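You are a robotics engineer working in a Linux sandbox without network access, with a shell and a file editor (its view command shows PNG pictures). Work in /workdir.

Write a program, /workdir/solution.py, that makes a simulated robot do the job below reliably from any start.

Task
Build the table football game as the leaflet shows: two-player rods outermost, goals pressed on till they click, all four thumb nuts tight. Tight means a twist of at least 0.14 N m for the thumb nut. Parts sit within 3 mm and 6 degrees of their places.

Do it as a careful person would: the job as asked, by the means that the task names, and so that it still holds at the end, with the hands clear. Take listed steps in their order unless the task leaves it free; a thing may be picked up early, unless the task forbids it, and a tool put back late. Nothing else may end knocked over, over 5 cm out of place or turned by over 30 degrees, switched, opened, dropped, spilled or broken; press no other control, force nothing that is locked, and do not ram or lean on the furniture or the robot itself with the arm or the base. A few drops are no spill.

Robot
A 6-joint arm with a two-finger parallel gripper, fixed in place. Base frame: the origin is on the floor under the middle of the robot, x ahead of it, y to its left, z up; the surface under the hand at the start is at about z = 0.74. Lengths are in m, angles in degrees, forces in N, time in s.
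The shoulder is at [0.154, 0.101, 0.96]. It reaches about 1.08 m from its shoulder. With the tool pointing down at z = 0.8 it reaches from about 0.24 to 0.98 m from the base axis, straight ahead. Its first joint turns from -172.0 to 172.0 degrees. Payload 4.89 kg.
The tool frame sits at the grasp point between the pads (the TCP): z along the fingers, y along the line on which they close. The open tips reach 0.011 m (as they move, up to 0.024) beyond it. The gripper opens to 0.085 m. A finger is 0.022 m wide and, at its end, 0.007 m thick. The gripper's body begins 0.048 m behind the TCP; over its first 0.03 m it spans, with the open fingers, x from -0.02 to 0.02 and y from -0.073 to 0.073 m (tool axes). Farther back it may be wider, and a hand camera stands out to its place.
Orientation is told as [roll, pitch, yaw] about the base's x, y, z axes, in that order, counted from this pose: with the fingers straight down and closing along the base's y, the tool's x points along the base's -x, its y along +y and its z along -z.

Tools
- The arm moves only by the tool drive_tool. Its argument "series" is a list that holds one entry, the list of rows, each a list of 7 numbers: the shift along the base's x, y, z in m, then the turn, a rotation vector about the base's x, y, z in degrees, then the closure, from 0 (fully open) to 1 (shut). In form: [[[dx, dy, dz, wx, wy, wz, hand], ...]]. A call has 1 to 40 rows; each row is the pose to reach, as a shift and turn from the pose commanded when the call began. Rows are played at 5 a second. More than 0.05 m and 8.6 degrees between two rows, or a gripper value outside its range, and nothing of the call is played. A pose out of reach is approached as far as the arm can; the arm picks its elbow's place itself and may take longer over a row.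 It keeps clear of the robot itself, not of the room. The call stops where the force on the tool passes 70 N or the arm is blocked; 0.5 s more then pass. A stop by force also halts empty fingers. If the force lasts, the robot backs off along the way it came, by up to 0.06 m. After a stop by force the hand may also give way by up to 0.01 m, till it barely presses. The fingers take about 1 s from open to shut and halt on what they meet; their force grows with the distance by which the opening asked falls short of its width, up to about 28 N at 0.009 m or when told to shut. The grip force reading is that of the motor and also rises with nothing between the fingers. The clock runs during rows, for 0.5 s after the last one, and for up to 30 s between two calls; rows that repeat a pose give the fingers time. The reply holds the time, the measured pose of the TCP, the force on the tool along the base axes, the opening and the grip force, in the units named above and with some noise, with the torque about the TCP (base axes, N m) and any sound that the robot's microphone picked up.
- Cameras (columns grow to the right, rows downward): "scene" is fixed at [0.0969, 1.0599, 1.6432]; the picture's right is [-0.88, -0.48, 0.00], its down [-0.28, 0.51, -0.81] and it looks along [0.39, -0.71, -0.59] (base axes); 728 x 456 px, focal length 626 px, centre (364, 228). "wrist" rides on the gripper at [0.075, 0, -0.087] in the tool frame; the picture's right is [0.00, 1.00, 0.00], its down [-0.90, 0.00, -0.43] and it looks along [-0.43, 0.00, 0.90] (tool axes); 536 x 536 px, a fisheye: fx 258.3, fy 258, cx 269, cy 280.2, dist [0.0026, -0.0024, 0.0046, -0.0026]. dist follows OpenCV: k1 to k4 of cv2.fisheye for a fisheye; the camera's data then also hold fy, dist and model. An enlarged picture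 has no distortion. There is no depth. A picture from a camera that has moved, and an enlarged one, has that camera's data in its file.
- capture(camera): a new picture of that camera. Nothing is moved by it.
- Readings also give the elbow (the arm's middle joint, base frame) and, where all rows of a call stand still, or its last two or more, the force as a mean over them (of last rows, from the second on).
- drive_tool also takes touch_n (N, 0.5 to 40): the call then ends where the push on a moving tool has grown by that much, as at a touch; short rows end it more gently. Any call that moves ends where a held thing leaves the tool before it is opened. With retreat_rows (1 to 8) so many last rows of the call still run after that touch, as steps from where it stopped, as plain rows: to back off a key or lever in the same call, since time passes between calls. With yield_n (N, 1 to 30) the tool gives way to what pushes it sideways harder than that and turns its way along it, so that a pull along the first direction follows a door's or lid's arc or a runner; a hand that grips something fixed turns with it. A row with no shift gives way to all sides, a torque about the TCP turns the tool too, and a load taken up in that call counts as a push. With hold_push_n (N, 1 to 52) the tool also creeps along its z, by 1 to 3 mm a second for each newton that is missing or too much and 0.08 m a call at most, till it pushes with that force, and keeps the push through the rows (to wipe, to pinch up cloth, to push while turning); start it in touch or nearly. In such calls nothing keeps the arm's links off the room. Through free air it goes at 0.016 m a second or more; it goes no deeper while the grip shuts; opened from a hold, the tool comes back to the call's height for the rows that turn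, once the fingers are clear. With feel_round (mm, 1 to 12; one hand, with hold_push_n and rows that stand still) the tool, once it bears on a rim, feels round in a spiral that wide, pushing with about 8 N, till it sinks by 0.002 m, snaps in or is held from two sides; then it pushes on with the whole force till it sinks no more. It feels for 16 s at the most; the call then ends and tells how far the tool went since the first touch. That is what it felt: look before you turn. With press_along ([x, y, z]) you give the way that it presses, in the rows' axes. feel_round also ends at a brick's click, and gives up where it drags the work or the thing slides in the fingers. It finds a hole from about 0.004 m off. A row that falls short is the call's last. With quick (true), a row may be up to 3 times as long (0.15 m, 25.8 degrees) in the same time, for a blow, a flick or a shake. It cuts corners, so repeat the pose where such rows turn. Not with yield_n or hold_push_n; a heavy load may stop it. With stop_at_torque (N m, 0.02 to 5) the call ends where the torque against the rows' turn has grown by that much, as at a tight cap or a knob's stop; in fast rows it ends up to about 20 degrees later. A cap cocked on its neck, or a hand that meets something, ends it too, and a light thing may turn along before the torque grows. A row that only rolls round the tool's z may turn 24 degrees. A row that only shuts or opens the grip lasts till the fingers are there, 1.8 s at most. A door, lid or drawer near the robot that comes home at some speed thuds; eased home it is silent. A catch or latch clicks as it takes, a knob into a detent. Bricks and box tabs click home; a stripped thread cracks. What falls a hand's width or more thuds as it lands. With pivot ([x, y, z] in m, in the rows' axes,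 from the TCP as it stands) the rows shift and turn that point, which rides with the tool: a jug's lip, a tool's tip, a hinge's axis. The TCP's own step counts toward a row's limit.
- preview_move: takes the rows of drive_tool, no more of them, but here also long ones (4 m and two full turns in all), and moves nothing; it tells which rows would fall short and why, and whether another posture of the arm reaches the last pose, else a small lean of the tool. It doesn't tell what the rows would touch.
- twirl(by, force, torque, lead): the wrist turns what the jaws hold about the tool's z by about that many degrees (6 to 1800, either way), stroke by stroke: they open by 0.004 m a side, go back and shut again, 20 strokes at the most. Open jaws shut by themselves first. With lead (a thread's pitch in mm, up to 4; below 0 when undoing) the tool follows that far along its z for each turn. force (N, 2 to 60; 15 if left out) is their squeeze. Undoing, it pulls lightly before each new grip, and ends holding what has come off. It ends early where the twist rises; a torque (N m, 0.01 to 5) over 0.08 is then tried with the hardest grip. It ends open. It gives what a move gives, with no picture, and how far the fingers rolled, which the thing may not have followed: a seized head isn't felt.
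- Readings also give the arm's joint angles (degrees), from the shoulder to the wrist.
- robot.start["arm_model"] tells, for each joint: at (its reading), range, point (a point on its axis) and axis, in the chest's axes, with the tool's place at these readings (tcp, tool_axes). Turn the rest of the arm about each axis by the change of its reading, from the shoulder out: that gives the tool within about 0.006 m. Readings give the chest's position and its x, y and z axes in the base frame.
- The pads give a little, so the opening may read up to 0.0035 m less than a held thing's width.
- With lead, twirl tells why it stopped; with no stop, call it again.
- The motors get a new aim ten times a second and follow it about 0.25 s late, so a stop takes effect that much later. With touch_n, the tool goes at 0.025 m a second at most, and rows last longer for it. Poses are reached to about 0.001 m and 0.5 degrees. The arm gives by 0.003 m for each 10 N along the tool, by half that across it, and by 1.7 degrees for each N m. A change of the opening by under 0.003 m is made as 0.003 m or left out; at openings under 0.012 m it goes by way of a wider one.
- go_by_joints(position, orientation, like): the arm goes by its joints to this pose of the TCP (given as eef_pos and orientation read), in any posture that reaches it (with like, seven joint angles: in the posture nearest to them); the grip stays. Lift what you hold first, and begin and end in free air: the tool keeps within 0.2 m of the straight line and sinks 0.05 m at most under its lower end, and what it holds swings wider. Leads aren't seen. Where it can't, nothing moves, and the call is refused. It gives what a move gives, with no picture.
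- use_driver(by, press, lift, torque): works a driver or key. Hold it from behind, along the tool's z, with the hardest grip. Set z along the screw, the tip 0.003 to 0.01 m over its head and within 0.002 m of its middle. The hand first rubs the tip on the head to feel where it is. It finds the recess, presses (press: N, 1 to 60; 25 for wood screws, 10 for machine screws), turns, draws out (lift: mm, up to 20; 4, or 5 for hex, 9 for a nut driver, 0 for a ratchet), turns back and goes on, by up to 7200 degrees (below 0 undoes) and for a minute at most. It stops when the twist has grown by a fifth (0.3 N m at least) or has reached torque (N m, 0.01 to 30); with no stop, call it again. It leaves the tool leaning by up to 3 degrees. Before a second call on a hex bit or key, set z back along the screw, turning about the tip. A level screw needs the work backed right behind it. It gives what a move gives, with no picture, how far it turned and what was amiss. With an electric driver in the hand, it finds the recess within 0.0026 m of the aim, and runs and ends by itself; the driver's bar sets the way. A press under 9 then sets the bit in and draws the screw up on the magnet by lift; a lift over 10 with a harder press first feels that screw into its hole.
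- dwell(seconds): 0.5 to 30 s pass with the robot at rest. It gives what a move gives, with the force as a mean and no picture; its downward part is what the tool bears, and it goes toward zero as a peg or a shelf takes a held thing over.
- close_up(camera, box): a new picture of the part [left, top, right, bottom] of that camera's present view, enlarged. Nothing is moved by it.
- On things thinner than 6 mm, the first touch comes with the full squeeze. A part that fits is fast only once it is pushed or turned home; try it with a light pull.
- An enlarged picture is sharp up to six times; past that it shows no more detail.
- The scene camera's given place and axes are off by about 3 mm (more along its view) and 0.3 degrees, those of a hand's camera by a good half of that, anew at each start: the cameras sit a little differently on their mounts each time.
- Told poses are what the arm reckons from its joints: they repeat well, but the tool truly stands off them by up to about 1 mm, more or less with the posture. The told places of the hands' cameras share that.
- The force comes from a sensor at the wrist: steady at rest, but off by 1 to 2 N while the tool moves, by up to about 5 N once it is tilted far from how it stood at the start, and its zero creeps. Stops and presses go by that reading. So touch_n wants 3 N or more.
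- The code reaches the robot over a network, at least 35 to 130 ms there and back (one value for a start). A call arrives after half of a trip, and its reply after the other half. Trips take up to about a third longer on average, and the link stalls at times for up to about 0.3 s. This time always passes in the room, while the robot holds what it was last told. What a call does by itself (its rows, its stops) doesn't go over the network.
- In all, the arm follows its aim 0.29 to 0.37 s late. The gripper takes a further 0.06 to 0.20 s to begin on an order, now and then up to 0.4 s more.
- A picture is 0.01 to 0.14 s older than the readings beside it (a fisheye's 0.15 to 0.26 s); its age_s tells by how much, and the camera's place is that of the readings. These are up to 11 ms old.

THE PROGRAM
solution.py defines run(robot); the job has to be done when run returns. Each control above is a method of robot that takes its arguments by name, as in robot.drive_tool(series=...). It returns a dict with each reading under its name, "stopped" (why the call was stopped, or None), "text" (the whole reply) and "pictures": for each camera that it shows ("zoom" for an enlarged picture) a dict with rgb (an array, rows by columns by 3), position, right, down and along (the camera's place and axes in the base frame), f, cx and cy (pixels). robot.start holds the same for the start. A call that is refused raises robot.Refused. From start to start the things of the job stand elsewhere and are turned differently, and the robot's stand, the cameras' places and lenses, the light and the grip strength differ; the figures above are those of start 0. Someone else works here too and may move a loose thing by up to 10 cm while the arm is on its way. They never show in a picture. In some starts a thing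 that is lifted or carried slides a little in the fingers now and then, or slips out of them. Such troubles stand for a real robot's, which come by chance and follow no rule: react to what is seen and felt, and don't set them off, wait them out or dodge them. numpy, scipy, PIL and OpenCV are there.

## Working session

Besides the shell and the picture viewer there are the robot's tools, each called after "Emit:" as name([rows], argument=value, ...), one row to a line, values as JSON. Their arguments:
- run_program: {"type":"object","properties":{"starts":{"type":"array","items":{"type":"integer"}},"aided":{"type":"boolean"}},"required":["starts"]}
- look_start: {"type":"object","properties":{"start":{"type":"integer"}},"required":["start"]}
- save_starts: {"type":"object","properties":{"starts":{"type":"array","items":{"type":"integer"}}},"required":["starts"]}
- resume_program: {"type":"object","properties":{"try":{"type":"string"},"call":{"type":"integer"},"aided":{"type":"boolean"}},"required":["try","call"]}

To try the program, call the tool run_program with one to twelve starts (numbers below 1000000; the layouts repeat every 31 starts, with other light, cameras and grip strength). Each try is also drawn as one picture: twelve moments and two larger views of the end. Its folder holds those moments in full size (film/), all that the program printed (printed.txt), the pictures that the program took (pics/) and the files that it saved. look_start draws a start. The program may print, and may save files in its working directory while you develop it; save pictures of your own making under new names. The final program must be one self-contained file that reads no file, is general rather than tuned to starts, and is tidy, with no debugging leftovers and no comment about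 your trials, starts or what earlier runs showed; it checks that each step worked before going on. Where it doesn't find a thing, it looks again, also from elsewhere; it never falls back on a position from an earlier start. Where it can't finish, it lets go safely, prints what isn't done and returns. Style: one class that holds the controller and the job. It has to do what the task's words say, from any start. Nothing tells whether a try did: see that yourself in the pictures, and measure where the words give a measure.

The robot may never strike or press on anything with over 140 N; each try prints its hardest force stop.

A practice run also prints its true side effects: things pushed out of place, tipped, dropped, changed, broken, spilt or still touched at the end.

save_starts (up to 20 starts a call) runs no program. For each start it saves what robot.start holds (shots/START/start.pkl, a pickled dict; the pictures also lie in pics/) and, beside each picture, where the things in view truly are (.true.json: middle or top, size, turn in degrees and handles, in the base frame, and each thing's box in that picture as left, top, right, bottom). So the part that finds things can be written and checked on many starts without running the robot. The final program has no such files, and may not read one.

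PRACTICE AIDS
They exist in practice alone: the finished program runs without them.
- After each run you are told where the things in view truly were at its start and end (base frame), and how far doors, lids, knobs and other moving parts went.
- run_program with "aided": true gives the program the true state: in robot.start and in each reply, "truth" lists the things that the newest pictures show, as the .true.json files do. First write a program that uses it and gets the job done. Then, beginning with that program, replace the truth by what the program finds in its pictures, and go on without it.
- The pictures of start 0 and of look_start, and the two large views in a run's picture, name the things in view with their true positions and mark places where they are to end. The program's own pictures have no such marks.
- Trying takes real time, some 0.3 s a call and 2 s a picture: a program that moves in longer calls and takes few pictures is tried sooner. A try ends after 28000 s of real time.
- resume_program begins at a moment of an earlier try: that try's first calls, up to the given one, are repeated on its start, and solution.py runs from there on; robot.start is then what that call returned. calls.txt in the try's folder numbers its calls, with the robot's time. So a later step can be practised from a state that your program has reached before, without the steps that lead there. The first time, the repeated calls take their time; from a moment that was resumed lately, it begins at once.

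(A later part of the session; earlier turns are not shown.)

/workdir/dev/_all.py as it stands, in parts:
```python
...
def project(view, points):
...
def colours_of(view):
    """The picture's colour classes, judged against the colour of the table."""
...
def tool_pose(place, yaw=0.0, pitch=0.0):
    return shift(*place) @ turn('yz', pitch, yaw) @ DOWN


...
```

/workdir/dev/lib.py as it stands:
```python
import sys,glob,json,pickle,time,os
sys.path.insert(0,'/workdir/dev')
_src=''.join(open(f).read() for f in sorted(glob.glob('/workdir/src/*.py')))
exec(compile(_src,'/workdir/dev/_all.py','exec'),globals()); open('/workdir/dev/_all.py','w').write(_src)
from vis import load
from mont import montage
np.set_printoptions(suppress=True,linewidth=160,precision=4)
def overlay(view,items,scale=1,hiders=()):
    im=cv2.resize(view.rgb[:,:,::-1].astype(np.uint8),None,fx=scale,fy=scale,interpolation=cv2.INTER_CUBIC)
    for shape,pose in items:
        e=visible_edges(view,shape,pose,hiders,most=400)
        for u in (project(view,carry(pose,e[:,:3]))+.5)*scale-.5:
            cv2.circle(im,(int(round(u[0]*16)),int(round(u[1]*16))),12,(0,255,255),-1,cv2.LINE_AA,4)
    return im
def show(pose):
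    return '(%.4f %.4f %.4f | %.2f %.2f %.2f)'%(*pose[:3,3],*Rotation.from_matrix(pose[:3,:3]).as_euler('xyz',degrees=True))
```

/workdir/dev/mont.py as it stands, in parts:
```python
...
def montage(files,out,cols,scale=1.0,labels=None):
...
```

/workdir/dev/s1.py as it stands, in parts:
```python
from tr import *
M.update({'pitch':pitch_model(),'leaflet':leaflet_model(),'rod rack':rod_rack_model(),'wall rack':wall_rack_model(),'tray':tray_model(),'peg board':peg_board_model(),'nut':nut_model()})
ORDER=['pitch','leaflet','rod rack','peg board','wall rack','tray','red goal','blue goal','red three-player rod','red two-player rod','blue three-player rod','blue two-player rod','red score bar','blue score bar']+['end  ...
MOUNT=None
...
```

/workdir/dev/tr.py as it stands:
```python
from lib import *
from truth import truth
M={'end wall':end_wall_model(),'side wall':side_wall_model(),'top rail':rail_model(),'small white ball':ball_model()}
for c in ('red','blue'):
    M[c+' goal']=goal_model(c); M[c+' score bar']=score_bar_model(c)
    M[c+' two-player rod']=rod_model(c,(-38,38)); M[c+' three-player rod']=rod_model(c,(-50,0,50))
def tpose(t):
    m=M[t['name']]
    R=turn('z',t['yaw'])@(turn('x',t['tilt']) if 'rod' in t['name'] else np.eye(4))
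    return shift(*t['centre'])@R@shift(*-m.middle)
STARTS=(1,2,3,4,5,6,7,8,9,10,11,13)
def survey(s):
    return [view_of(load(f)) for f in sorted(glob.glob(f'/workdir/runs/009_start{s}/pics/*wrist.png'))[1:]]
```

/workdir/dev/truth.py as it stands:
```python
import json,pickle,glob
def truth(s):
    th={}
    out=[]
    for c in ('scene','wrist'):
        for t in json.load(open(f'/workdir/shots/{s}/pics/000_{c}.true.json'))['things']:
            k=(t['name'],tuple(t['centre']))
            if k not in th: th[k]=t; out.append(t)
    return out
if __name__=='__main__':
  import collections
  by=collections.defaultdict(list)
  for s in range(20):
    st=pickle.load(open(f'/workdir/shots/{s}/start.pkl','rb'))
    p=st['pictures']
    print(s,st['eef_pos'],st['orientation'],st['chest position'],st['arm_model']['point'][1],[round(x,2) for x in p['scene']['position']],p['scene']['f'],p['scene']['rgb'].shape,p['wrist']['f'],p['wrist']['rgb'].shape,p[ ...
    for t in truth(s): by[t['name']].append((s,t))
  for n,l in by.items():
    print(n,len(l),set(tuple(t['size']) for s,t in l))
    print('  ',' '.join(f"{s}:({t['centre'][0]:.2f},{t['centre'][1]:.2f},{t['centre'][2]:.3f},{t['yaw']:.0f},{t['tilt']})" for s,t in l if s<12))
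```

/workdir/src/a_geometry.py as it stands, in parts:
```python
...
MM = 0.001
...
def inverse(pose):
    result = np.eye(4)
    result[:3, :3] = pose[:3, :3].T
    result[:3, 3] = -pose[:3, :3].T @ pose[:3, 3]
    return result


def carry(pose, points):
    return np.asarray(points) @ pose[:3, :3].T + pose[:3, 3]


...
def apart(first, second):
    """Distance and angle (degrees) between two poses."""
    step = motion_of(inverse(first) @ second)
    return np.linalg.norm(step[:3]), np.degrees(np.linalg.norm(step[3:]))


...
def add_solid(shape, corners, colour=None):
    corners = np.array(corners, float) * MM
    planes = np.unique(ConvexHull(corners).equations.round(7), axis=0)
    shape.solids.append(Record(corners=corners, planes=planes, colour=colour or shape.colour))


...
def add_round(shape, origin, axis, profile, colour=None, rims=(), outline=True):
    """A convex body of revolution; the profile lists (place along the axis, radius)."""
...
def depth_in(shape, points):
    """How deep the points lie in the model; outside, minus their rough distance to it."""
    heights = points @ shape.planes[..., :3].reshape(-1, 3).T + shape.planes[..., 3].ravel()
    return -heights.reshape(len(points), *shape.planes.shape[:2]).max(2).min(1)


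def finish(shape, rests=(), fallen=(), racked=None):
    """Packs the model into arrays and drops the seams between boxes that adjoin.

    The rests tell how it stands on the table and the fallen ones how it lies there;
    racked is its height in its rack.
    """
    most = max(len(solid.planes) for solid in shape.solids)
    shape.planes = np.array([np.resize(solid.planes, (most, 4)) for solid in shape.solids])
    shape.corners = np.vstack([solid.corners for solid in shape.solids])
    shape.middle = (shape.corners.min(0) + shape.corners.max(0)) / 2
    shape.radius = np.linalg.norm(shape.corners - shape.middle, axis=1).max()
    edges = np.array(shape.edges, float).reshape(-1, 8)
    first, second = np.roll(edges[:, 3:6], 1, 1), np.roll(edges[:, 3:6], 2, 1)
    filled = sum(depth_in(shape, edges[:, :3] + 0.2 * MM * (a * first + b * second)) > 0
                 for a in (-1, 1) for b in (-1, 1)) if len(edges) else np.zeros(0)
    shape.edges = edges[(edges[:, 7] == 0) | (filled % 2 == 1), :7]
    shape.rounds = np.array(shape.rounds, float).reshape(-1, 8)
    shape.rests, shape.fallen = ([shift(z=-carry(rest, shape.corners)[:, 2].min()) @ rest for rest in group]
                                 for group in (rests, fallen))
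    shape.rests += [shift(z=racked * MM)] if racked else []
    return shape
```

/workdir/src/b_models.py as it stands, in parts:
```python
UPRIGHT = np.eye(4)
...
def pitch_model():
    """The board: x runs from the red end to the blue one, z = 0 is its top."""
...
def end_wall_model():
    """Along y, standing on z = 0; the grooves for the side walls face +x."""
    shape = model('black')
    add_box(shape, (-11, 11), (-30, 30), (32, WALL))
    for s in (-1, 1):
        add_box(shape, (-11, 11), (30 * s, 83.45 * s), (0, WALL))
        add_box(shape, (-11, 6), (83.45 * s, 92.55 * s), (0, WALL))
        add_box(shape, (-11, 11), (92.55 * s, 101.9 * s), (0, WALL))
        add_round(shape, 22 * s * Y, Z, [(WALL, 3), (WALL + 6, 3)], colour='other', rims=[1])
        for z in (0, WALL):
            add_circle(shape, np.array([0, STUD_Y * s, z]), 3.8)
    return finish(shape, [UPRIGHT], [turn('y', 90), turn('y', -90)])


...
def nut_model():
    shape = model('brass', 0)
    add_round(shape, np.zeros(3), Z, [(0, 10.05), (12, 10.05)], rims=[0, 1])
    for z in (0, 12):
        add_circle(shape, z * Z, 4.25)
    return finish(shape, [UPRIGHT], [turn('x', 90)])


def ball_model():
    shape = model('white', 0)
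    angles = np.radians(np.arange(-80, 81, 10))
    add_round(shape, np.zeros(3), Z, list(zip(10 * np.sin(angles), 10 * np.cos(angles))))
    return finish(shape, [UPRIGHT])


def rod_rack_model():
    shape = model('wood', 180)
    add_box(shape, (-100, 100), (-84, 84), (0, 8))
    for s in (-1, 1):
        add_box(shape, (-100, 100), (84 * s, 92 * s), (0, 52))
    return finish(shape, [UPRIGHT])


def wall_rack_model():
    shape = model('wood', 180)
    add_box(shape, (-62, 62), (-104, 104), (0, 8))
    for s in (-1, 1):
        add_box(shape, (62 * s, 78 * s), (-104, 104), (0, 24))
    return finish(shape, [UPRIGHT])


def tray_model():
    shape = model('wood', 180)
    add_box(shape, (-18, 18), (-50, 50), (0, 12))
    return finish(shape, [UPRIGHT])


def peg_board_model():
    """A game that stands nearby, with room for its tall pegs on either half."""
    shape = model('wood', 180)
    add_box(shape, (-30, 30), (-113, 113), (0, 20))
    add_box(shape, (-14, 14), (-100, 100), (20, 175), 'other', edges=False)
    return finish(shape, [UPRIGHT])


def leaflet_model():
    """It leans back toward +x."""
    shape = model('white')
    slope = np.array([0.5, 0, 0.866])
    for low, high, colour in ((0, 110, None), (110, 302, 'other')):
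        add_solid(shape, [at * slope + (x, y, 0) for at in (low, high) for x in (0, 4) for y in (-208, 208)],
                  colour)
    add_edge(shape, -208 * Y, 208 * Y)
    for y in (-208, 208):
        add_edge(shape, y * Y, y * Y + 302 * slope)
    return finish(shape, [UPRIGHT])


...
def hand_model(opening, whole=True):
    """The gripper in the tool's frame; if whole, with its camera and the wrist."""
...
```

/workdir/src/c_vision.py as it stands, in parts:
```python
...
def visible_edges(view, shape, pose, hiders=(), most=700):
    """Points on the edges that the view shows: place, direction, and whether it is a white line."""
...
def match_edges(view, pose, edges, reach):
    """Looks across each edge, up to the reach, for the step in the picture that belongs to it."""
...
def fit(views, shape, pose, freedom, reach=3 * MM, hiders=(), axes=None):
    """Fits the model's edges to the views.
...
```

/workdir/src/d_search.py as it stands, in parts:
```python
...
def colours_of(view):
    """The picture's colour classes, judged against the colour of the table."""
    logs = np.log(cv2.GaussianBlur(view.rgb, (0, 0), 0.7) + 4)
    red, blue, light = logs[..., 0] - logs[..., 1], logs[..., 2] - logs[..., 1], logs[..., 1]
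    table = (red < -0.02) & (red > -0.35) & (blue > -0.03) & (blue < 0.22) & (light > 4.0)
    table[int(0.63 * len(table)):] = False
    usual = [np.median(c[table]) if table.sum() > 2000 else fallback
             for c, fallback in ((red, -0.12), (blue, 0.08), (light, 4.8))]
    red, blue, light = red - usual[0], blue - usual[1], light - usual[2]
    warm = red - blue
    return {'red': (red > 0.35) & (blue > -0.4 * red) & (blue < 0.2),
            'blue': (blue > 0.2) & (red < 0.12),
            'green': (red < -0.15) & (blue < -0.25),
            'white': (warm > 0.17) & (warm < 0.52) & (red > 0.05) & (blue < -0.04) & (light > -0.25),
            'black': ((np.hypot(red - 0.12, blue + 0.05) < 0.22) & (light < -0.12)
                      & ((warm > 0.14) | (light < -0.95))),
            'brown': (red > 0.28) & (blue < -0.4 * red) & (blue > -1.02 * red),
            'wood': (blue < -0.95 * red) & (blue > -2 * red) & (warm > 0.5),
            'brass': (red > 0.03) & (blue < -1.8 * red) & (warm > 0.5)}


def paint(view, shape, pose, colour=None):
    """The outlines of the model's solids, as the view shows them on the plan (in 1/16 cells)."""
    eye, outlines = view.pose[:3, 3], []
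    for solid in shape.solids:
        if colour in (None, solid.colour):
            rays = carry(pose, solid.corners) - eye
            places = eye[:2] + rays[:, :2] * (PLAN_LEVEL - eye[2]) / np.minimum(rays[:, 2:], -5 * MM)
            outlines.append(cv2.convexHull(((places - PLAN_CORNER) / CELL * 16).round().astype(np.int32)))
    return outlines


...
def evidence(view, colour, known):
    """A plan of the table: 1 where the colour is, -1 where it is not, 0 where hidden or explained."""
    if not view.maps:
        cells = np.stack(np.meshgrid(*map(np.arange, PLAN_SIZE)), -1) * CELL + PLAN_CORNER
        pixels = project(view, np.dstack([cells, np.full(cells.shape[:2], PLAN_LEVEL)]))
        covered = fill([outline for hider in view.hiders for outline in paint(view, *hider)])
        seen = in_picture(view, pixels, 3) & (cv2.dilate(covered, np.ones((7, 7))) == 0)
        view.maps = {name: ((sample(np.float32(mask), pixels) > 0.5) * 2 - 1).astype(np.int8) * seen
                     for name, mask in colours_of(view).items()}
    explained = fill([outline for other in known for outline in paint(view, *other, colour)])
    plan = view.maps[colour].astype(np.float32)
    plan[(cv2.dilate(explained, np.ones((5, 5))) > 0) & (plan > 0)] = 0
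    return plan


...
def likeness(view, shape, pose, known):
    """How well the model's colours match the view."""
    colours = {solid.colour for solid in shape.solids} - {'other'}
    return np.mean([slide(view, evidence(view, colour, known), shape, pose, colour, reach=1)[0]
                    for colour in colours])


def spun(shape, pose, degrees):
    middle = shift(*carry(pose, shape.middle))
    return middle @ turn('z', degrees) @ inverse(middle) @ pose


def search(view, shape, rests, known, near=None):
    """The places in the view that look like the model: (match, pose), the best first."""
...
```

View /workdir/dev/m1.png

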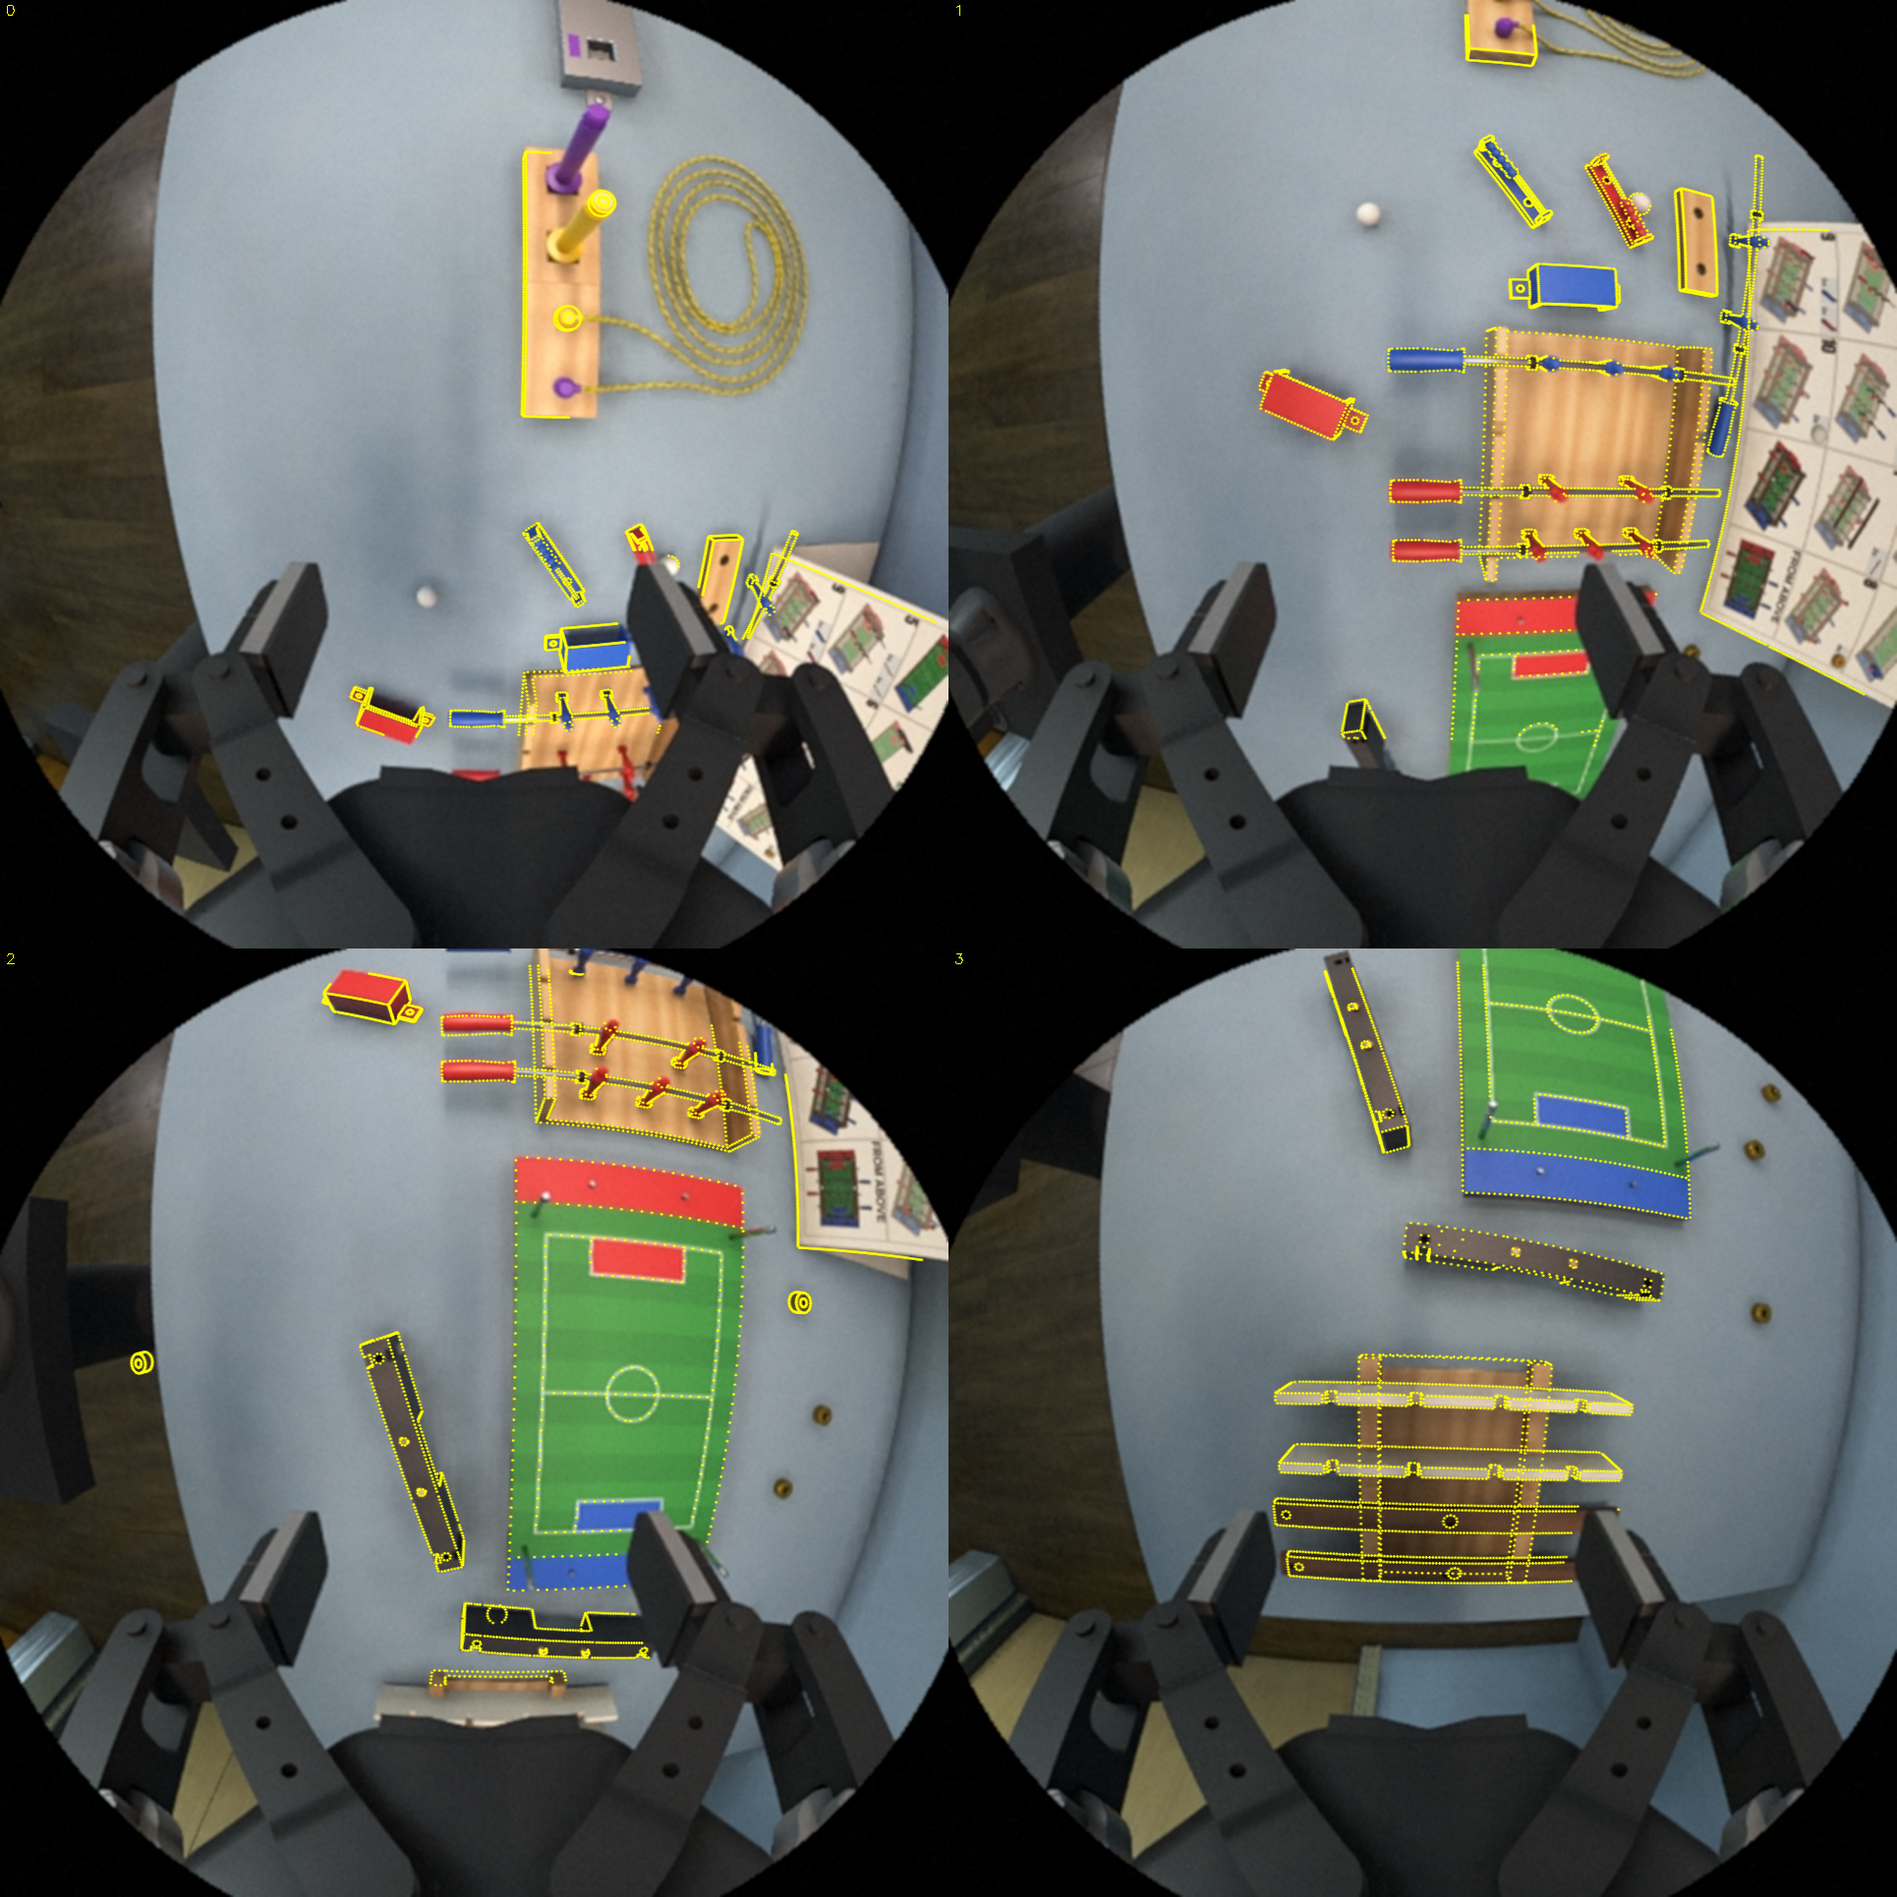

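```bash
cd /workdir; python - <<'E'
b=open('src/b_models.py').read()
b=b.replace('''    angles = np.radians(np.arange(-80, 81, 10))
    add_round(shape, np.zeros(3), Z, list(zip(10 * np.sin(angles), 10 * np.cos(angles))))
    return finish(shape, [UPRIGHT])''','''    angles = np.radians(np.arange(-75, 76, 15))
    for axis in (X, Y):
        add_round(shape, 10 * Z, axis, list(zip(10.05 * np.sin(angles), 10.05 * np.cos(angles))))
    return finish(shape, [UPRIGHT])''')
b=b.replace("((0, 110, None), (110, 302, 'other'))","((0, 110, None), (0, 302, 'other'))")
open('src/b_models.py','w').write(b)
d=open('src/d_search.py').read()
d=d.replace("def paint(view, shape, pose, colour=None):","def paint(view, shape, pose, *colours):")
d=d.replace("if colour in (None, solid.colour):","if not colours or solid.colour in colours:")
d=d.replace("paint(view, *other, colour)","paint(view, *other, colour, 'other')")
d=d.replace("""            'brass': (red > 0.03) & (blue < -1.8 * red) & (warm > 0.5)}""","""            'brass': (red > 0.03) & (blue < -1.8 * red) & (warm > 0.55),
            'table': (np.hypot(red, blue) < 0.1) & (light > -0.9)}""")
open('src/d_search.py','w').write(d)
a=open('src/a_geometry.py').read()
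a=a.replace('''    shape.middle = (shape.corners.min(0) + shape.corners.max(0)) / 2
''','''    shape.low, shape.high = shape.corners.min(0), shape.corners.max(0)
    shape.middle = (shape.low + shape.high) / 2
''')
a=a.replace('''    shape.rounds = np.array(shape.rounds''','''    skin = np.vstack([solid.skin for solid in shape.solids])
    shape.skin = np.vstack([skin[np.unique(skin // (4 * MM), axis=0, return_index=True)[1]], shape.corners])
    shape.rounds = np.array(shape.rounds''')
a=a.replace('''    planes = np.unique(ConvexHull(corners).equations.round(7), axis=0)
    shape.solids.append(Record(corners=corners, planes=planes, colour=colour or shape.colour))
''','''    hull = ConvexHull(corners)
    skin = [np.linspace(start, end, int(np.linalg.norm(end - start) / (4 * MM)) + 2)
            for face in corners[hull.simplices] for start, end in itertools.combinations(face, 2)]
    shape.solids.append(Record(corners=corners, planes=np.unique(hull.equations.round(7), axis=0),
                               skin=np.vstack(skin), colour=colour or shape.colour))
''')
a=a.replace('''def finish(''','''def gap(first, first_pose, second, second_pose, enough):
    """The room between two models, if it is less than enough; below 0 where they overlap."""
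    between = carry(first_pose, first.middle) - carry(second_pose, second.middle)
    if np.linalg.norm(between) > first.radius + second.radius + enough:
        return enough
    relative = inverse(first_pose) @ second_pose
    for shape, points in ((first, carry(relative, second.skin)), (second, carry(inverse(relative), first.skin))):
        points = points[((points > shape.low - enough) & (points < shape.high + enough)).all(1)]
        if len(points):
            enough = min(enough, -depth_in(shape, points).max())
        if enough < 0:
            break
    return enough


def finish(''')
open('src/a_geometry.py','w').write(a)
c=open('src/c_vision.py').read()
c+='''

def edge_support(view, shape, pose, hiders=()):
    """The model's edge points that the view bears out, less those that it does not."""
    edges = visible_edges(view, shape, pose, hiders, most=5000)
    if not len(edges):
        return 0.0
    match = match_edges(view, pose, edges, 0.8 * MM)
    near = np.abs(match.offset) < np.maximum(1.0, 0.5 * MM * match.scale)
    return (2 * match.weight * near - 1).sum()
'''
open('src/c_vision.py','w').write(c)
E
cat > dev/s2.py <<'E'
from tr import *
M.update({'pitch':pitch_model(),'leaflet':leaflet_model(),'rod rack':rod_rack_model(),'wall rack':wall_rack_model(),'tray':tray_model(),'peg board':peg_board_model(),'nut':nut_model()})
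ORDER=['pitch','leaflet','rod rack','peg board','wall rack','tray','red goal','blue goal','red three-player rod','red two-player rod','blue three-player rod','blue two-player rod','red score bar','blue score bar','end wall','end wall','side wall','side wall','top rail','top rail']+['small white ball']*2+['nut']*4
for s in map(int,sys.argv[1:]):
    V=survey(s)
    for v,y in zip(V,(0.58,0.24,-0.10,-0.46)):
        v.hiders=[(hand_model(0.085,False),tool_pose([0.63,y,1.03],-90,8))]
    known=[]; T=truth(s); line=[]; t0=time.time()
    for n in ORDER:
        m=M[n]
        c=sorted([(sc,k,p) for k,v in enumerate(V) for sc,p in search(v,m,m.rests,known)],key=lambda x:-x[0])
        res=[]
        for sc,k,p in c[:8]:
            if sc<0.3 or any(apart(p,x[2])[0]<0.01 for x in res): continue
            p2,share,cnt=fit([V[k]],m,p,[5,5,5 if 'rod' in n else 2,.3,.3,3] if 'rod' not in n or 'rack' in n else [5,5,5,5,10,3],5*MM,hiders=known)
            g=min([gap(m,p2,*o,0.01) for o in known] or [0.01])
            lk=[likeness(v,m,p2,known) for v in V]
            res.append((sc+share-(g<-0.005),k,p2,sc,share,g,lk))
            if len(res)>=3 and m.radius>0.02: break
        if not res: line.append(n+' NONE'); continue
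        res.sort(key=lambda x:-x[0])
        q,k,p2,sc,share,g,lk=res[0]
        d=0
        if m.period==360 and 'rod' not in n and n!='leaflet':
            o=spun(m,p2,180)
            a,b=(sum(edge_support(v,m,fit([v],m,x,[2,2,2,.3,.3,1],3*MM,hiders=known)[0],known)+100*likeness(v,m,x,known) for v,l in zip(V,lk) if l>0.25) for x in (p2,o))
            d=abs(a-b)
            if b>a: p2=o
        err=min([(np.linalg.norm(carry(tpose(t),m.middle)-carry(p2,m.middle))/MM,apart(tpose(t),p2)[1]%(m.period or 1e-3)) for t in T if t['name']==n] or [(0,0)])
        bad=err[0]>7 or 8<err[1]<(m.period-8) or q<1.25
        if bad or n=='nut' or len(sys.argv)==2: line.append('%s m%.2f s%.2f g%.0f lk%s flip%.0f err %.0f/%.0f rivals %s'%(n,sc,share,g/MM,np.round(lk,1).tolist(),d,*err,[round(float(x[0]),2) for x in res[1:]])+(' %.2f,%.2f'%tuple(p2[:2,3]) if n=='nut' else ''))
        known.append((m,p2))
    print(s,'%.0fs'%(time.time()-t0),*line,sep='\n  ',flush=True)
    montage([overlay(v,known,1.5) for v in V],f'/workdir/dev/o_{s}.png',2)
E
cd dev; export OMP_NUM_THREADS=1 OPENBLAS_NUM_THREADS=1; python s2.py 1 2 3 4 5 6 > a.txt & python s2.py 7 8 9 10 11 13 > b.txt; wait; cat a.txt b.txt | cut -c1-150
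```

```text
1
  16s
  leaflet m0.44 s0.56 g10 lk[-0.0, 0.4, 0.2, 0.0] flip0 err 0/0 rivals [0.79, 0.7]
  peg board m0.74 s0.50 g10 lk[0.0, 0.0, 0.7, 0.2] flip0 err 0/0 rivals [1.2, 1.11]
  wall rack m0.54 s0.50 g10 lk[0.0, 0.0, 0.1, 0.5] flip0 err 0/0 rivals [0.66, 0.63]
  blue goal m0.96 s0.98 g10 lk[1.0, 0.9, 0.0, 0.0] flip49 err 1/179 rivals [0.78, 0.66]
  red score bar m0.91 s0.78 g10 lk[0.6, 0.9, 0.1, 0.0] flip44 err 3/179 rivals []
  blue score bar m0.72 s0.85 g10 lk[0.7, 0.7, 0.0, 0.0] flip145 err 2/179 rivals []
  top rail m0.63 s0.88 g-2 lk[0.0, 0.0, 0.0, 0.6] flip0 err 7/0 rivals []
  small white ball m0.63 s0.79 g10 lk[0.6, 0.0, 0.0, 0.0] flip0 err 377/0 rivals [1.42, 1.14, 1.11, -0.43]
  nut m0.67 s0.90 g10 lk[0.0, 0.0, 0.7, 0.6] flip0 err 0/0 rivals [1.54, 1.53, 1.5, 1.28, 0.85, 0.85] 0.92,-0.12
  nut m0.66 s0.88 g10 lk[0.0, 0.0, 0.6, 0.7] flip0 err 0/0 rivals [1.53, 1.5, 1.46, 1.28, 0.85, 0.85] 0.88,-0.19
  nut m0.66 s0.87 g10 lk[0.0, 0.0, 0.0, 0.7] flip0 err 0/0 rivals [1.5, 1.46, 1.28, 0.85, 0.85, 0.8, 0.7] 0.93,-0.38
  nut m0.79 s0.72 g10 lk[0.8, 0.0, 0.0, 0.0] flip0 err 0/0 rivals [1.46, 1.28, 0.85, 0.85, 0.8, 0.7, 0.55] 0.65,0.73
2
  17s
  wall rack m0.58 s0.48 g10 lk[0.0, 0.0, 0.1, 0.6] flip0 err 0/0 rivals [0.62]
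  red score bar m0.87 s0.66 g10 lk[0.2, 0.9, 0.0, 0.0] flip82 err 3/180 rivals [1.07, 1.03]
  blue score bar m0.83 s0.77 g10 lk[0.8, 0.7, 0.0, 0.0] flip100 err 3/180 rivals [1.35, 1.1]
  top rail m0.54 s0.92 g-2 lk[0.0, 0.0, 0.0, 0.5] flip0 err 9/0 rivals []
  small white ball m0.40 s0.88 g10 lk[0.4, 0.0, 0.0, 0.0] flip0 err 482/0 rivals [1.06, 1.04, 0.94, 0.89, 0.34, -0.16, -0.65]
  nut m0.70 s0.85 g10 lk[0.0, 0.1, 0.7, 0.0] flip0 err 0/0 rivals [1.43, 1.4, 1.32, 0.93, 0.8, 0.7, 0.65] 0.95,-0.01
  nut m0.65 s0.78 g10 lk[0.0, 0.0, 0.6, 0.1] flip0 err 0/0 rivals [1.4, 1.32, 0.93, 0.8, 0.7, 0.65, 0.59] 1.00,-0.13
  nut m0.60 s0.80 g10 lk[0.0, 0.0, 0.5, 0.6] flip0 err 0/0 rivals [1.32, 0.93, 0.8, 0.7, 0.65, 0.59, 0.58] 0.96,-0.21
  nut m0.61 s0.72 g10 lk[0.0, 0.0, 0.0, 0.6] flip0 err 0/0 rivals [0.93, 0.8, 0.7, 0.65, 0.61, 0.59, 0.58] 0.97,-0.38
3
  16s
  leaflet m0.50 s0.39 g10 lk[0.0, 0.0, 0.0, 0.5] flip0 err 0/0 rivals [0.72, 0.4]
  wall rack m0.53 s0.39 g10 lk[0.0, 0.5, 0.0, 0.0] flip0 err 0/0 rivals [0.7, 0.63]
  blue goal m0.92 s0.85 g10 lk[0.9, 0.9, 0.9, 0.0] flip124 err 4/179 rivals [0.75, 0.58]
  red score bar m0.94 s0.70 g10 lk[0.6, 0.9, 0.7, 0.0] flip186 err 3/180 rivals [0.67]
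  blue score bar m0.70 s0.81 g10 lk[0.6, 0.7, 0.0, 0.0] flip10 err 6/180 rivals [1.06]
  side wall m0.30 s0.31 g10 lk[0.3, 0.0, 0.0, 0.0] flip0 err 1497/96 rivals []
  small white ball m0.83 s0.79 g10 lk[0.8, 0.0, 0.0, 0.0] flip0 err 415/0 rivals [1.58, 1.2, 1.12, 0.38]
  nut m0.78 s0.94 g10 lk[0.0, 0.0, 0.6, 0.7] flip0 err 0/0 rivals [1.7, 1.66, 1.21, 1.09, 0.56] 0.81,-0.20
  nut m0.76 s0.95 g10 lk[0.0, 0.0, 0.0, 0.7] flip0 err 0/0 rivals [1.66, 1.21, 1.09, 0.67, 0.56, 0.54] 0.80,-0.53
  nut m0.73 s0.93 g10 lk[0.0, 0.0, 0.1, 0.8] flip0 err 0/0 rivals [1.21, 1.09, 0.75, 0.67, 0.56, 0.54] 0.83,-0.24
  nut m0.57 s0.64 g10 lk[0.0, 0.2, 0.6, 0.0] flip0 err 0/0 rivals [1.09, 0.75, 0.67, 0.56, 0.54, 0.47] 1.11,-0.05
4
  15s
  leaflet m0.48 s0.26 g10 lk[0.1, 0.5, 0.1, 0.0] flip0 err 0/0 rivals [0.58]
  wall rack m0.50 s0.60 g10 lk[0.0, 0.0, 0.1, 0.5] flip0 err 0/0 rivals [0.78, 0.62]
  red goal m0.94 s0.94 g10 lk[0.4, 0.9, 0.0, 0.0] flip60 err 3/180 rivals [0.9, 0.84]
  blue goal m0.91 s0.96 g10 lk[0.9, 0.1, 0.0, 0.0] flip5 err 3/180 rivals [0.66, 0.58]
  red score bar m0.93 s0.76 g10 lk[0.9, 0.8, 0.0, 0.0] flip24 err 3/179 rivals []
  blue score bar m0.73 s0.65 g10 lk[0.7, 0.7, 0.0, 0.0] flip64 err 3/180 rivals []
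  nut m0.72 s0.91 g10 lk[0.0, 0.0, 0.1, 0.7] flip0 err 0/0 rivals [1.59, 1.51, 1.49, 0.73, 0.73] 0.86,-0.43
  nut m0.70 s0.90 g10 lk[0.0, 0.2, 0.7, 0.6] flip0 err 0/0 rivals [1.51, 1.49, 0.8, 0.73, 0.73] 0.84,-0.09
  nut m0.65 s0.86 g10 lk[0.0, 0.0, 0.5, 0.7] flip0 err 0/0 rivals [1.49, 0.8, 0.73, 0.73, 0.68, 0.56] 0.89,-0.26
  nut m0.62 s0.88 g10 lk[0.0, 0.0, 0.6, 0.6] flip0 err 0/0 rivals [0.8, 0.73, 0.73, 0.7, 0.68, 0.56] 0.93,-0.17
5
  16s
  leaflet m0.41 s0.41 g10 lk[0.2, 0.4, 0.0, 0.0] flip0 err 0/0 rivals [0.77, 0.6]
  wall rack m0.54 s0.44 g10 lk[0.0, 0.0, 0.2, 0.5] flip0 err 0/0 rivals [0.88, 0.55]
  blue goal m0.91 s0.97 g10 lk[0.4, 0.9, 0.0, 0.0] flip117 err 2/180 rivals [0.76, 0.68]
  red score bar m0.93 s0.70 g10 lk[0.9, 0.9, 0.0, 0.0] flip115 err 1/180 rivals []
  blue score bar m0.82 s0.79 g10 lk[0.0, 0.8, 0.3, 0.0] flip32 err 3/180 rivals []
  top rail m0.56 s0.85 g-2 lk[0.0, 0.0, 0.0, 0.6] flip0 err 8/0 rivals [1.36]
  top rail m0.61 s0.75 g-1 lk[0.0, 0.0, 0.0, 0.6] flip0 err 40/0 rivals []
  small white ball m0.74 s0.68 g10 lk[0.7, 0.0, 0.0, 0.0] flip0 err 387/0 rivals [1.33, 1.3, 1.28, 1.11, 1.03]
  small white ball m0.71 s0.62 g10 lk[0.0, 0.0, 0.0, 0.7] flip0 err 1307/0 rivals [1.3, 1.28, 1.11, 1.03, 0.96]
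  nut m0.79 s0.96 g10 lk[0.0, 0.4, 0.8, 0.5] flip0 err 0/0 rivals [1.72, 1.63, 1.58, 1.0, 0.91] 0.82,-0.06
  nut m0.80 s0.93 g10 lk[0.0, 0.1, 0.8, 0.0] flip0 err 0/0 rivals [1.63, 1.58, 1.0, 0.91, 0.67] 0.88,0.04
  nut m0.74 s0.90 g10 lk[0.0, 0.4, 0.7, 0.7] flip0 err 0/0 rivals [1.58, 1.0, 0.91, 0.67, 0.66] 0.85,-0.14
  nut m0.71 s0.87 g10 lk[0.0, 0.0, 0.7, 0.7] flip0 err 0/0 rivals [1.0, 0.91, 0.87, 0.77, 0.67, 0.66] 0.94,-0.16
6
  18s
  leaflet m0.50 s0.08 g10 lk[0.5, 0.0, 0.0, 0.0] flip0 err 0/0 rivals [0.45]
  wall rack m0.57 s0.57 g10 lk[0.0, 0.0, 0.1, 0.6] flip0 err 0/0 rivals [0.97, 0.59]
  blue goal m0.92 s0.89 g10 lk[0.9, 0.5, 0.0, 0.0] flip33 err 4/180 rivals [0.8, 0.64]
  red score bar m0.92 s0.78 g10 lk[0.9, 0.9, 0.0, 0.0] flip145 err 1/180 rivals [0.95, 0.75]
  blue score bar m0.79 s0.82 g10 lk[0.8, 0.8, 0.0, 0.0] flip178 err 5/180 rivals []
  top rail m0.57 s0.89 g1 lk[0.0, 0.0, 0.0, 0.6] flip0 err 56/0 rivals []
  small white ball m0.64 s0.97 g10 lk[0.6, 0.0, 0.0, 0.0] flip0 err 522/0 rivals [1.3, 1.25, 1.06, 0.83, 0.76, 0.65]
  small white ball m0.77 s0.53 g10 lk[0.0, 0.0, 0.0, 0.7] flip0 err 909/0 rivals [1.25, 1.06, 0.83, 0.76, 0.65]
  nut m0.74 s0.98 g10 lk[0.0, 0.0, 0.0, 0.8] flip0 err 0/0 rivals [1.61, 1.6, 1.59, 0.71, 0.71] 0.84,-0.29
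  nut m0.74 s0.86 g10 lk[0.0, 0.1, 0.7, 0.7] flip0 err 0/0 rivals [1.6, 1.59, 1.21, 0.71, 0.71] 0.88,-0.10
  nut m0.74 s0.85 g10 lk[0.0, 0.0, 0.7, 0.7] flip0 err 0/0 rivals [1.59, 1.21, 0.71, 0.71, 0.64, 0.56] 0.91,-0.16
  nut m0.73 s0.86 g10 lk[0.0, 0.0, 0.0, 0.7] flip0 err 0/0 rivals [1.21, 0.72, 0.71, 0.71, 0.64, 0.64, 0.56] 0.86,-0.48
7
  16s
  leaflet m0.51 s0.39 g10 lk[0.0, 0.1, 0.5, 0.0] flip0 err 0/0 rivals [0.76, 0.39]
  peg board m0.70 s0.41 g10 lk[0.0, 0.0, 0.3, 0.7] flip0 err 0/0 rivals [0.83, 0.81]
  wall rack m0.43 s0.47 g10 lk[0.0, 0.0, 0.0, 0.4] flip0 err 0/0 rivals [0.57, 0.52]
  blue goal m0.94 s0.95 g10 lk[0.8, 0.9, 0.7, 0.0] flip152 err 2/180 rivals [0.69, 0.68]
  red score bar m0.90 s0.83 g10 lk[0.8, 0.9, 0.5, 0.0] flip172 err 2/179 rivals []
  blue score bar m0.77 s0.71 g10 lk[0.2, 0.8, 0.8, 0.0] flip85 err 3/180 rivals [0.89, 0.57]
  side wall m0.40 s0.67 g-1 lk[0.1, 0.3, 0.4, 0.0] flip0 err 789/98 rivals [0.82, 0.51]
  side wall m0.40 s0.42 g-4 lk[0.0, 0.0, 0.0, 0.4] flip0 err 6/176 rivals [0.55, 0.51]
  small white ball m0.81 s0.88 g-4 lk[0.8, 0.5, 0.1, 0.0] flip0 err 15/0 rivals [1.62, 1.15, 1.05, 1.01, -0.17]
  small white ball m0.96 s0.66 g10 lk[1.0, 0.0, 0.0, 0.0] flip0 err 427/0 rivals [1.27, 1.15, 1.05, 1.04, 1.01, 0.98]
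  nut m0.68 s0.90 g10 lk[0.0, 0.0, 0.1, 0.7] flip0 err 0/0 rivals [1.56, 1.48, 1.46, 1.43, 1.42, 1.4, 1.2] 0.82,-0.24
  nut m0.68 s0.88 g10 lk[0.0, 0.0, 0.4, 0.6] flip0 err 0/0 rivals [1.48, 1.46, 1.43, 1.42, 1.4, 1.38, 1.2] 0.80,-0.37
  nut m0.64 s0.84 g10 lk[0.0, 0.1, 0.6, 0.5] flip0 err 0/0 rivals [1.46, 1.43, 1.42, 1.4, 1.38, 1.2] 0.86,-0.09
  nut m0.75 s0.71 g10 lk[-0.1, 0.7, 0.0, 0.0] flip0 err 0/0 rivals [1.43, 1.42, 1.4, 1.38, 1.2, 0.99] 0.60,0.65
8
  17s
  leaflet m0.48 s0.57 g10 lk[0.1, 0.5, 0.1, 0.0] flip0 err 0/0 rivals [0.74, 0.49]
  wall rack m0.58 s0.53 g10 lk[0.0, 0.0, 0.1, 0.6] flip0 err 0/0 rivals [0.86, 0.76]
  blue goal m0.96 s0.86 g10 lk[0.9, 0.8, 0.0, 0.0] flip74 err 3/180 rivals [0.83, 0.71]
  red score bar m0.97 s0.68 g10 lk[1.0, 0.9, 0.0, 0.0] flip313 err 1/180 rivals []
  blue score bar m0.84 s0.78 g10 lk[0.8, 0.8, 0.0, 0.0] flip115 err 2/180 rivals []
  end wall m0.45 s0.53 g6 lk[0.0, 0.1, 0.3, 0.4] flip69 err 10/173 rivals [0.83, 0.52]
  nut m0.78 s0.98 g10 lk[0.0, 0.0, 0.1, 0.8] flip0 err 0/0 rivals [1.69, 1.67, 1.63, 0.83, 0.73, 0.65] 0.88,-0.28
  nut m0.72 s0.97 g10 lk[0.0, 0.0, 0.7, 0.0] flip0 err 0/0 rivals [1.67, 1.63, 0.83, 0.73, 0.65, 0.59] 0.92,-0.07
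  nut m0.70 s0.97 g10 lk[0.0, 0.0, 0.0, 0.7] flip0 err 0/0 rivals [1.63, 0.83, 0.73, 0.73, 0.65, 0.59] 0.99,-0.43
  nut m0.71 s0.92 g10 lk[0.0, 0.0, 0.7, 0.7] flip0 err 0/0 rivals [0.83, 0.73, 0.73, 0.65, 0.59, 0.46] 0.93,-0.16
9
  19s
  leaflet m0.44 s0.42 g10 lk[0.0, 0.0, 0.4, 0.0] flip0 err 0/0 rivals [0.58, 0.42]
  wall rack m0.59 s0.57 g10 lk[0.0, 0.0, 0.1, 0.6] flip0 err 0/0 rivals [0.7, 0.51]
  blue goal m0.92 s0.96 g10 lk[0.9, 0.9, 0.0, 0.0] flip168 err 2/179 rivals [1.31, 1.19]
  red score bar m0.91 s0.76 g10 lk[0.0, 0.8, 0.9, 0.0] flip163 err 1/180 rivals [1.53, 0.9]
  blue score bar m0.85 s0.75 g10 lk[0.8, 0.7, 0.0, 0.0] flip141 err 1/180 rivals [1.5, 1.34]
  small white ball m0.74 s0.50 g10 lk[0.5, 0.7, 0.0, 0.0] flip0 err 2/0 rivals [0.93, 0.75]
  nut m0.69 s0.94 g10 lk[0.0, 0.0, 0.0, 0.7] flip0 err 0/0 rivals [1.58, 1.55, 1.46, 0.68, 0.6, 0.59, 0.56] 0.89,-0.32
  nut m0.70 s0.88 g10 lk[0.0, 0.0, 0.6, 0.1] flip0 err 0/0 rivals [1.55, 1.46, 0.83, 0.68, 0.6, 0.59, 0.56] 0.94,-0.09
  nut m0.69 s0.86 g10 lk[0.0, 0.0, 0.4, 0.7] flip0 err 0/0 rivals [1.46, 0.83, 0.7, 0.68, 0.6, 0.59, 0.56] 0.96,-0.33
  nut m0.59 s0.87 g10 lk[0.0, 0.0, 0.0, 0.6] flip0 err 0/0 rivals [0.83, 0.7, 0.68, 0.6, 0.59, 0.58, 0.56] 0.97,-0.53
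10
  18s
  leaflet m0.48 s0.20 g10 lk[0.5, 0.0, 0.0, 0.0] flip0 err 0/0 rivals [0.43]
  wall rack m0.60 s0.58 g10 lk[0.0, 0.0, 0.1, 0.6] flip0 err 0/0 rivals [0.67, 0.63]
  blue goal m0.89 s0.87 g-2 lk[0.9, 0.5, 0.0, 0.0] flip40 err 4/180 rivals [0.7, 0.69]
  blue two-player rod m0.78 s0.87 g-2 lk[0.7, 0.8, 0.0, 0.0] flip0 err 9/1 rivals [0.78, -0.22]
  red score bar m0.90 s0.68 g10 lk[0.9, 0.9, 0.0, 0.0] flip159 err 4/179 rivals [0.89, 0.87]
  blue score bar m0.83 s0.67 g10 lk[0.0, 0.8, 0.8, 0.0] flip76 err 5/180 rivals []
  top rail m0.59 s0.81 g-3 lk[0.0, 0.0, 0.0, 0.6] flip0 err 7/180 rivals []
  small white ball m0.58 s0.71 g10 lk[0.5, 0.0, 0.0, 0.0] flip0 err 389/0 rivals [1.17, 0.97, 0.92, 0.68, 0.54, -0.24]
  nut m0.77 s0.91 g10 lk[0.0, 0.0, 0.5, 0.7] flip0 err 0/0 rivals [1.63, 1.62, 1.57, 0.93, 0.91, 0.74, 0.62] 0.87,-0.24
  nut m0.74 s0.90 g10 lk[0.0, 0.0, 0.6, 0.7] flip0 err 0/0 rivals [1.62, 1.57, 0.93, 0.91, 0.74, 0.62] 0.93,-0.29
  nut m0.73 s0.90 g10 lk[0.0, 0.0, 0.7, 0.3] flip0 err 0/0 rivals [1.57, 0.93, 0.91, 0.83, 0.74, 0.62, 0.62] 0.88,-0.08
  nut m0.71 s0.86 g10 lk[0.0, 0.0, 0.7, 0.0] flip0 err 0/0 rivals [0.93, 0.91, 0.83, 0.74, 0.62, 0.62, 0.53] 0.97,-0.07
11
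  17s
  wall rack m0.48 s0.53 g10 lk[0.0, 0.0, 0.0, 0.5] flip0 err 0/0 rivals [0.65, 0.52]
  blue goal m0.90 s0.94 g10 lk[0.9, 0.9, 0.5, 0.0] flip125 err 2/179 rivals [1.52, 1.1]
  red score bar m0.84 s0.75 g10 lk[0.8, 0.8, 0.0, 0.0] flip128 err 1/180 rivals [1.4, 1.21]
  blue score bar m0.83 s0.74 g10 lk[0.8, 0.7, 0.0, 0.0] flip147 err 0/179 rivals [1.11, 1.03]
  side wall m0.40 s0.45 g-4 lk[0.0, 0.0, 0.0, 0.4] flip0 err 3/178 rivals [0.56]
  small white ball m0.83 s0.61 g10 lk[0.9, 0.0, 0.0, 0.0] flip0 err 389/0 rivals [1.26, 1.08, 0.99, 0.89, 0.58]
  nut m0.83 s0.77 g10 lk[0.8, 0.0, 0.0, 0.0] flip0 err 0/0 rivals [1.44, 1.3, 1.29, 0.85, 0.8, 0.75] 0.65,0.57
  nut m0.65 s0.91 g10 lk[0.0, 0.0, 0.1, 0.6] flip0 err 0/0 rivals [1.44, 1.29, 1.14, 0.85, 0.8, 0.75] 0.90,-0.31
  nut m0.64 s0.90 g10 lk[0.0, 0.0, 0.0, 0.7] flip0 err 0/0 rivals [1.44, 1.29, 1.14, 0.85, 0.8, 0.75] 0.89,-0.35
  nut m0.78 s0.65 g10 lk[0.3, 0.7, 0.0, 0.0] flip0 err 0/0 rivals [1.38, 1.29, 1.14, 0.85, 0.8, 0.75] 0.65,0.65
13
  15s
  leaflet m0.44 s0.21 g10 lk[0.0, -0.1, 0.4, 0.0] flip0 err 0/0 rivals [0.49]
  wall rack m0.53 s0.41 g10 lk[0.0, 0.0, 0.1, 0.5] flip0 err 0/0 rivals [0.69, 0.57]
  blue goal m0.89 s0.83 g10 lk[0.9, 0.9, 0.0, 0.0] flip122 err 1/180 rivals [0.85, 0.8]
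  red score bar m0.89 s0.75 g10 lk[0.9, 0.7, 0.0, 0.0] flip16 err 2/179 rivals [1.19]
  blue score bar m0.86 s0.71 g10 lk[0.9, 0.8, 0.0, 0.0] flip118 err 2/179 rivals []
  small white ball m0.67 s0.82 g10 lk[0.6, 0.0, 0.0, 0.0] flip0 err 363/0 rivals [1.18, 1.13, 1.12, 0.75, -0.3]
  small white ball m0.48 s0.79 g10 lk[0.0, 0.5, 0.0, 0.0] flip0 err 960/0 rivals [1.18, 1.13, 1.12, 0.75, -0.3]
  nut m0.63 s0.91 g10 lk[0.0, 0.1, 0.6, 0.6] flip0 err 0/0 rivals [1.51, 1.49, 1.45, 0.54] 0.86,-0.12
  nut m0.63 s0.88 g10 lk[0.0, 0.0, 0.0, 0.6] flip0 err 0/0 rivals [1.49, 1.45, 0.6, 0.54, 0.48] 0.90,-0.47
  nut m0.63 s0.87 g10 lk[0.0, 0.0, 0.6, 0.5] flip0 err 0/0 rivals [1.45, 0.6, 0.6, 0.54, 0.48] 0.94,-0.12
  nut m0.60 s0.84 g10 lk[0.0, 0.0, 0.5, 0.6] flip0 err 0/0 rivals [0.6, 0.6, 0.54, 0.48, 0.45, 0.42] 0.94,-0.29
```

```bash
cd /workdir/dev; cat > col3.py <<'E'
from tr import *
col={'table':(128,128,128),'red':(0,0,255),'blue':(255,0,0),'green':(0,200,0),'black':(0,0,0),'white':(255,255,255),'brown':(20,60,140),'wood':(120,190,240),'brass':(0,255,255)}
ims=[]
for a in sys.argv[1:]:
    s,k=map(int,a.split(','))
    v=survey(s)[k]
    im=np.full((536,536,3),(90,50,90),np.uint8)
    C=colours_of(v)
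    for c in col: im[C[c]]=col[c]
    ims+=[v.rgb[:420,:,::-1].astype(np.uint8),im[:420]]
montage(ims,'/workdir/dev/m1.png',4,0.93)
E
python col3.py 3,1 6,0 13,1 7,3 8,2 11,0
python - <<'E'
from tr import *
ims=[]
for s,n,k in ((1,'red score bar',1),(1,'blue score bar',1),(2,'blue goal',0),(3,'blue goal',0),(4,'red goal',0),(5,'red goal',0)):
    t=[t for t in truth(s) if t['name']==n][0]; v=survey(s)[k]; P=tpose(t)
    u=project(v,carry(P,M[n].middle)).astype(int); 
    im=cv2.resize(v.rgb[:,:,::-1].astype(np.uint8),None,fx=4,fy=4,interpolation=cv2.INTER_CUBIC)
    a=project(v,carry(P,np.array([[0,0,0],[.04,0,0],[0,.06,0]])))*4
    cv2.line(im,tuple(a[0].astype(int)),tuple(a[1].astype(int)),(0,255,255),1); cv2.line(im,tuple(a[0].astype(int)),tuple(a[2].astype(int)),(0,255,0),1)
    ims.append(im[max(0,u[1]*4-160):u[1]*4+160,u[0]*4-160:u[0]*4+160])
montage(ims,'m2.png',6)
E
```

```text
(no output)
```

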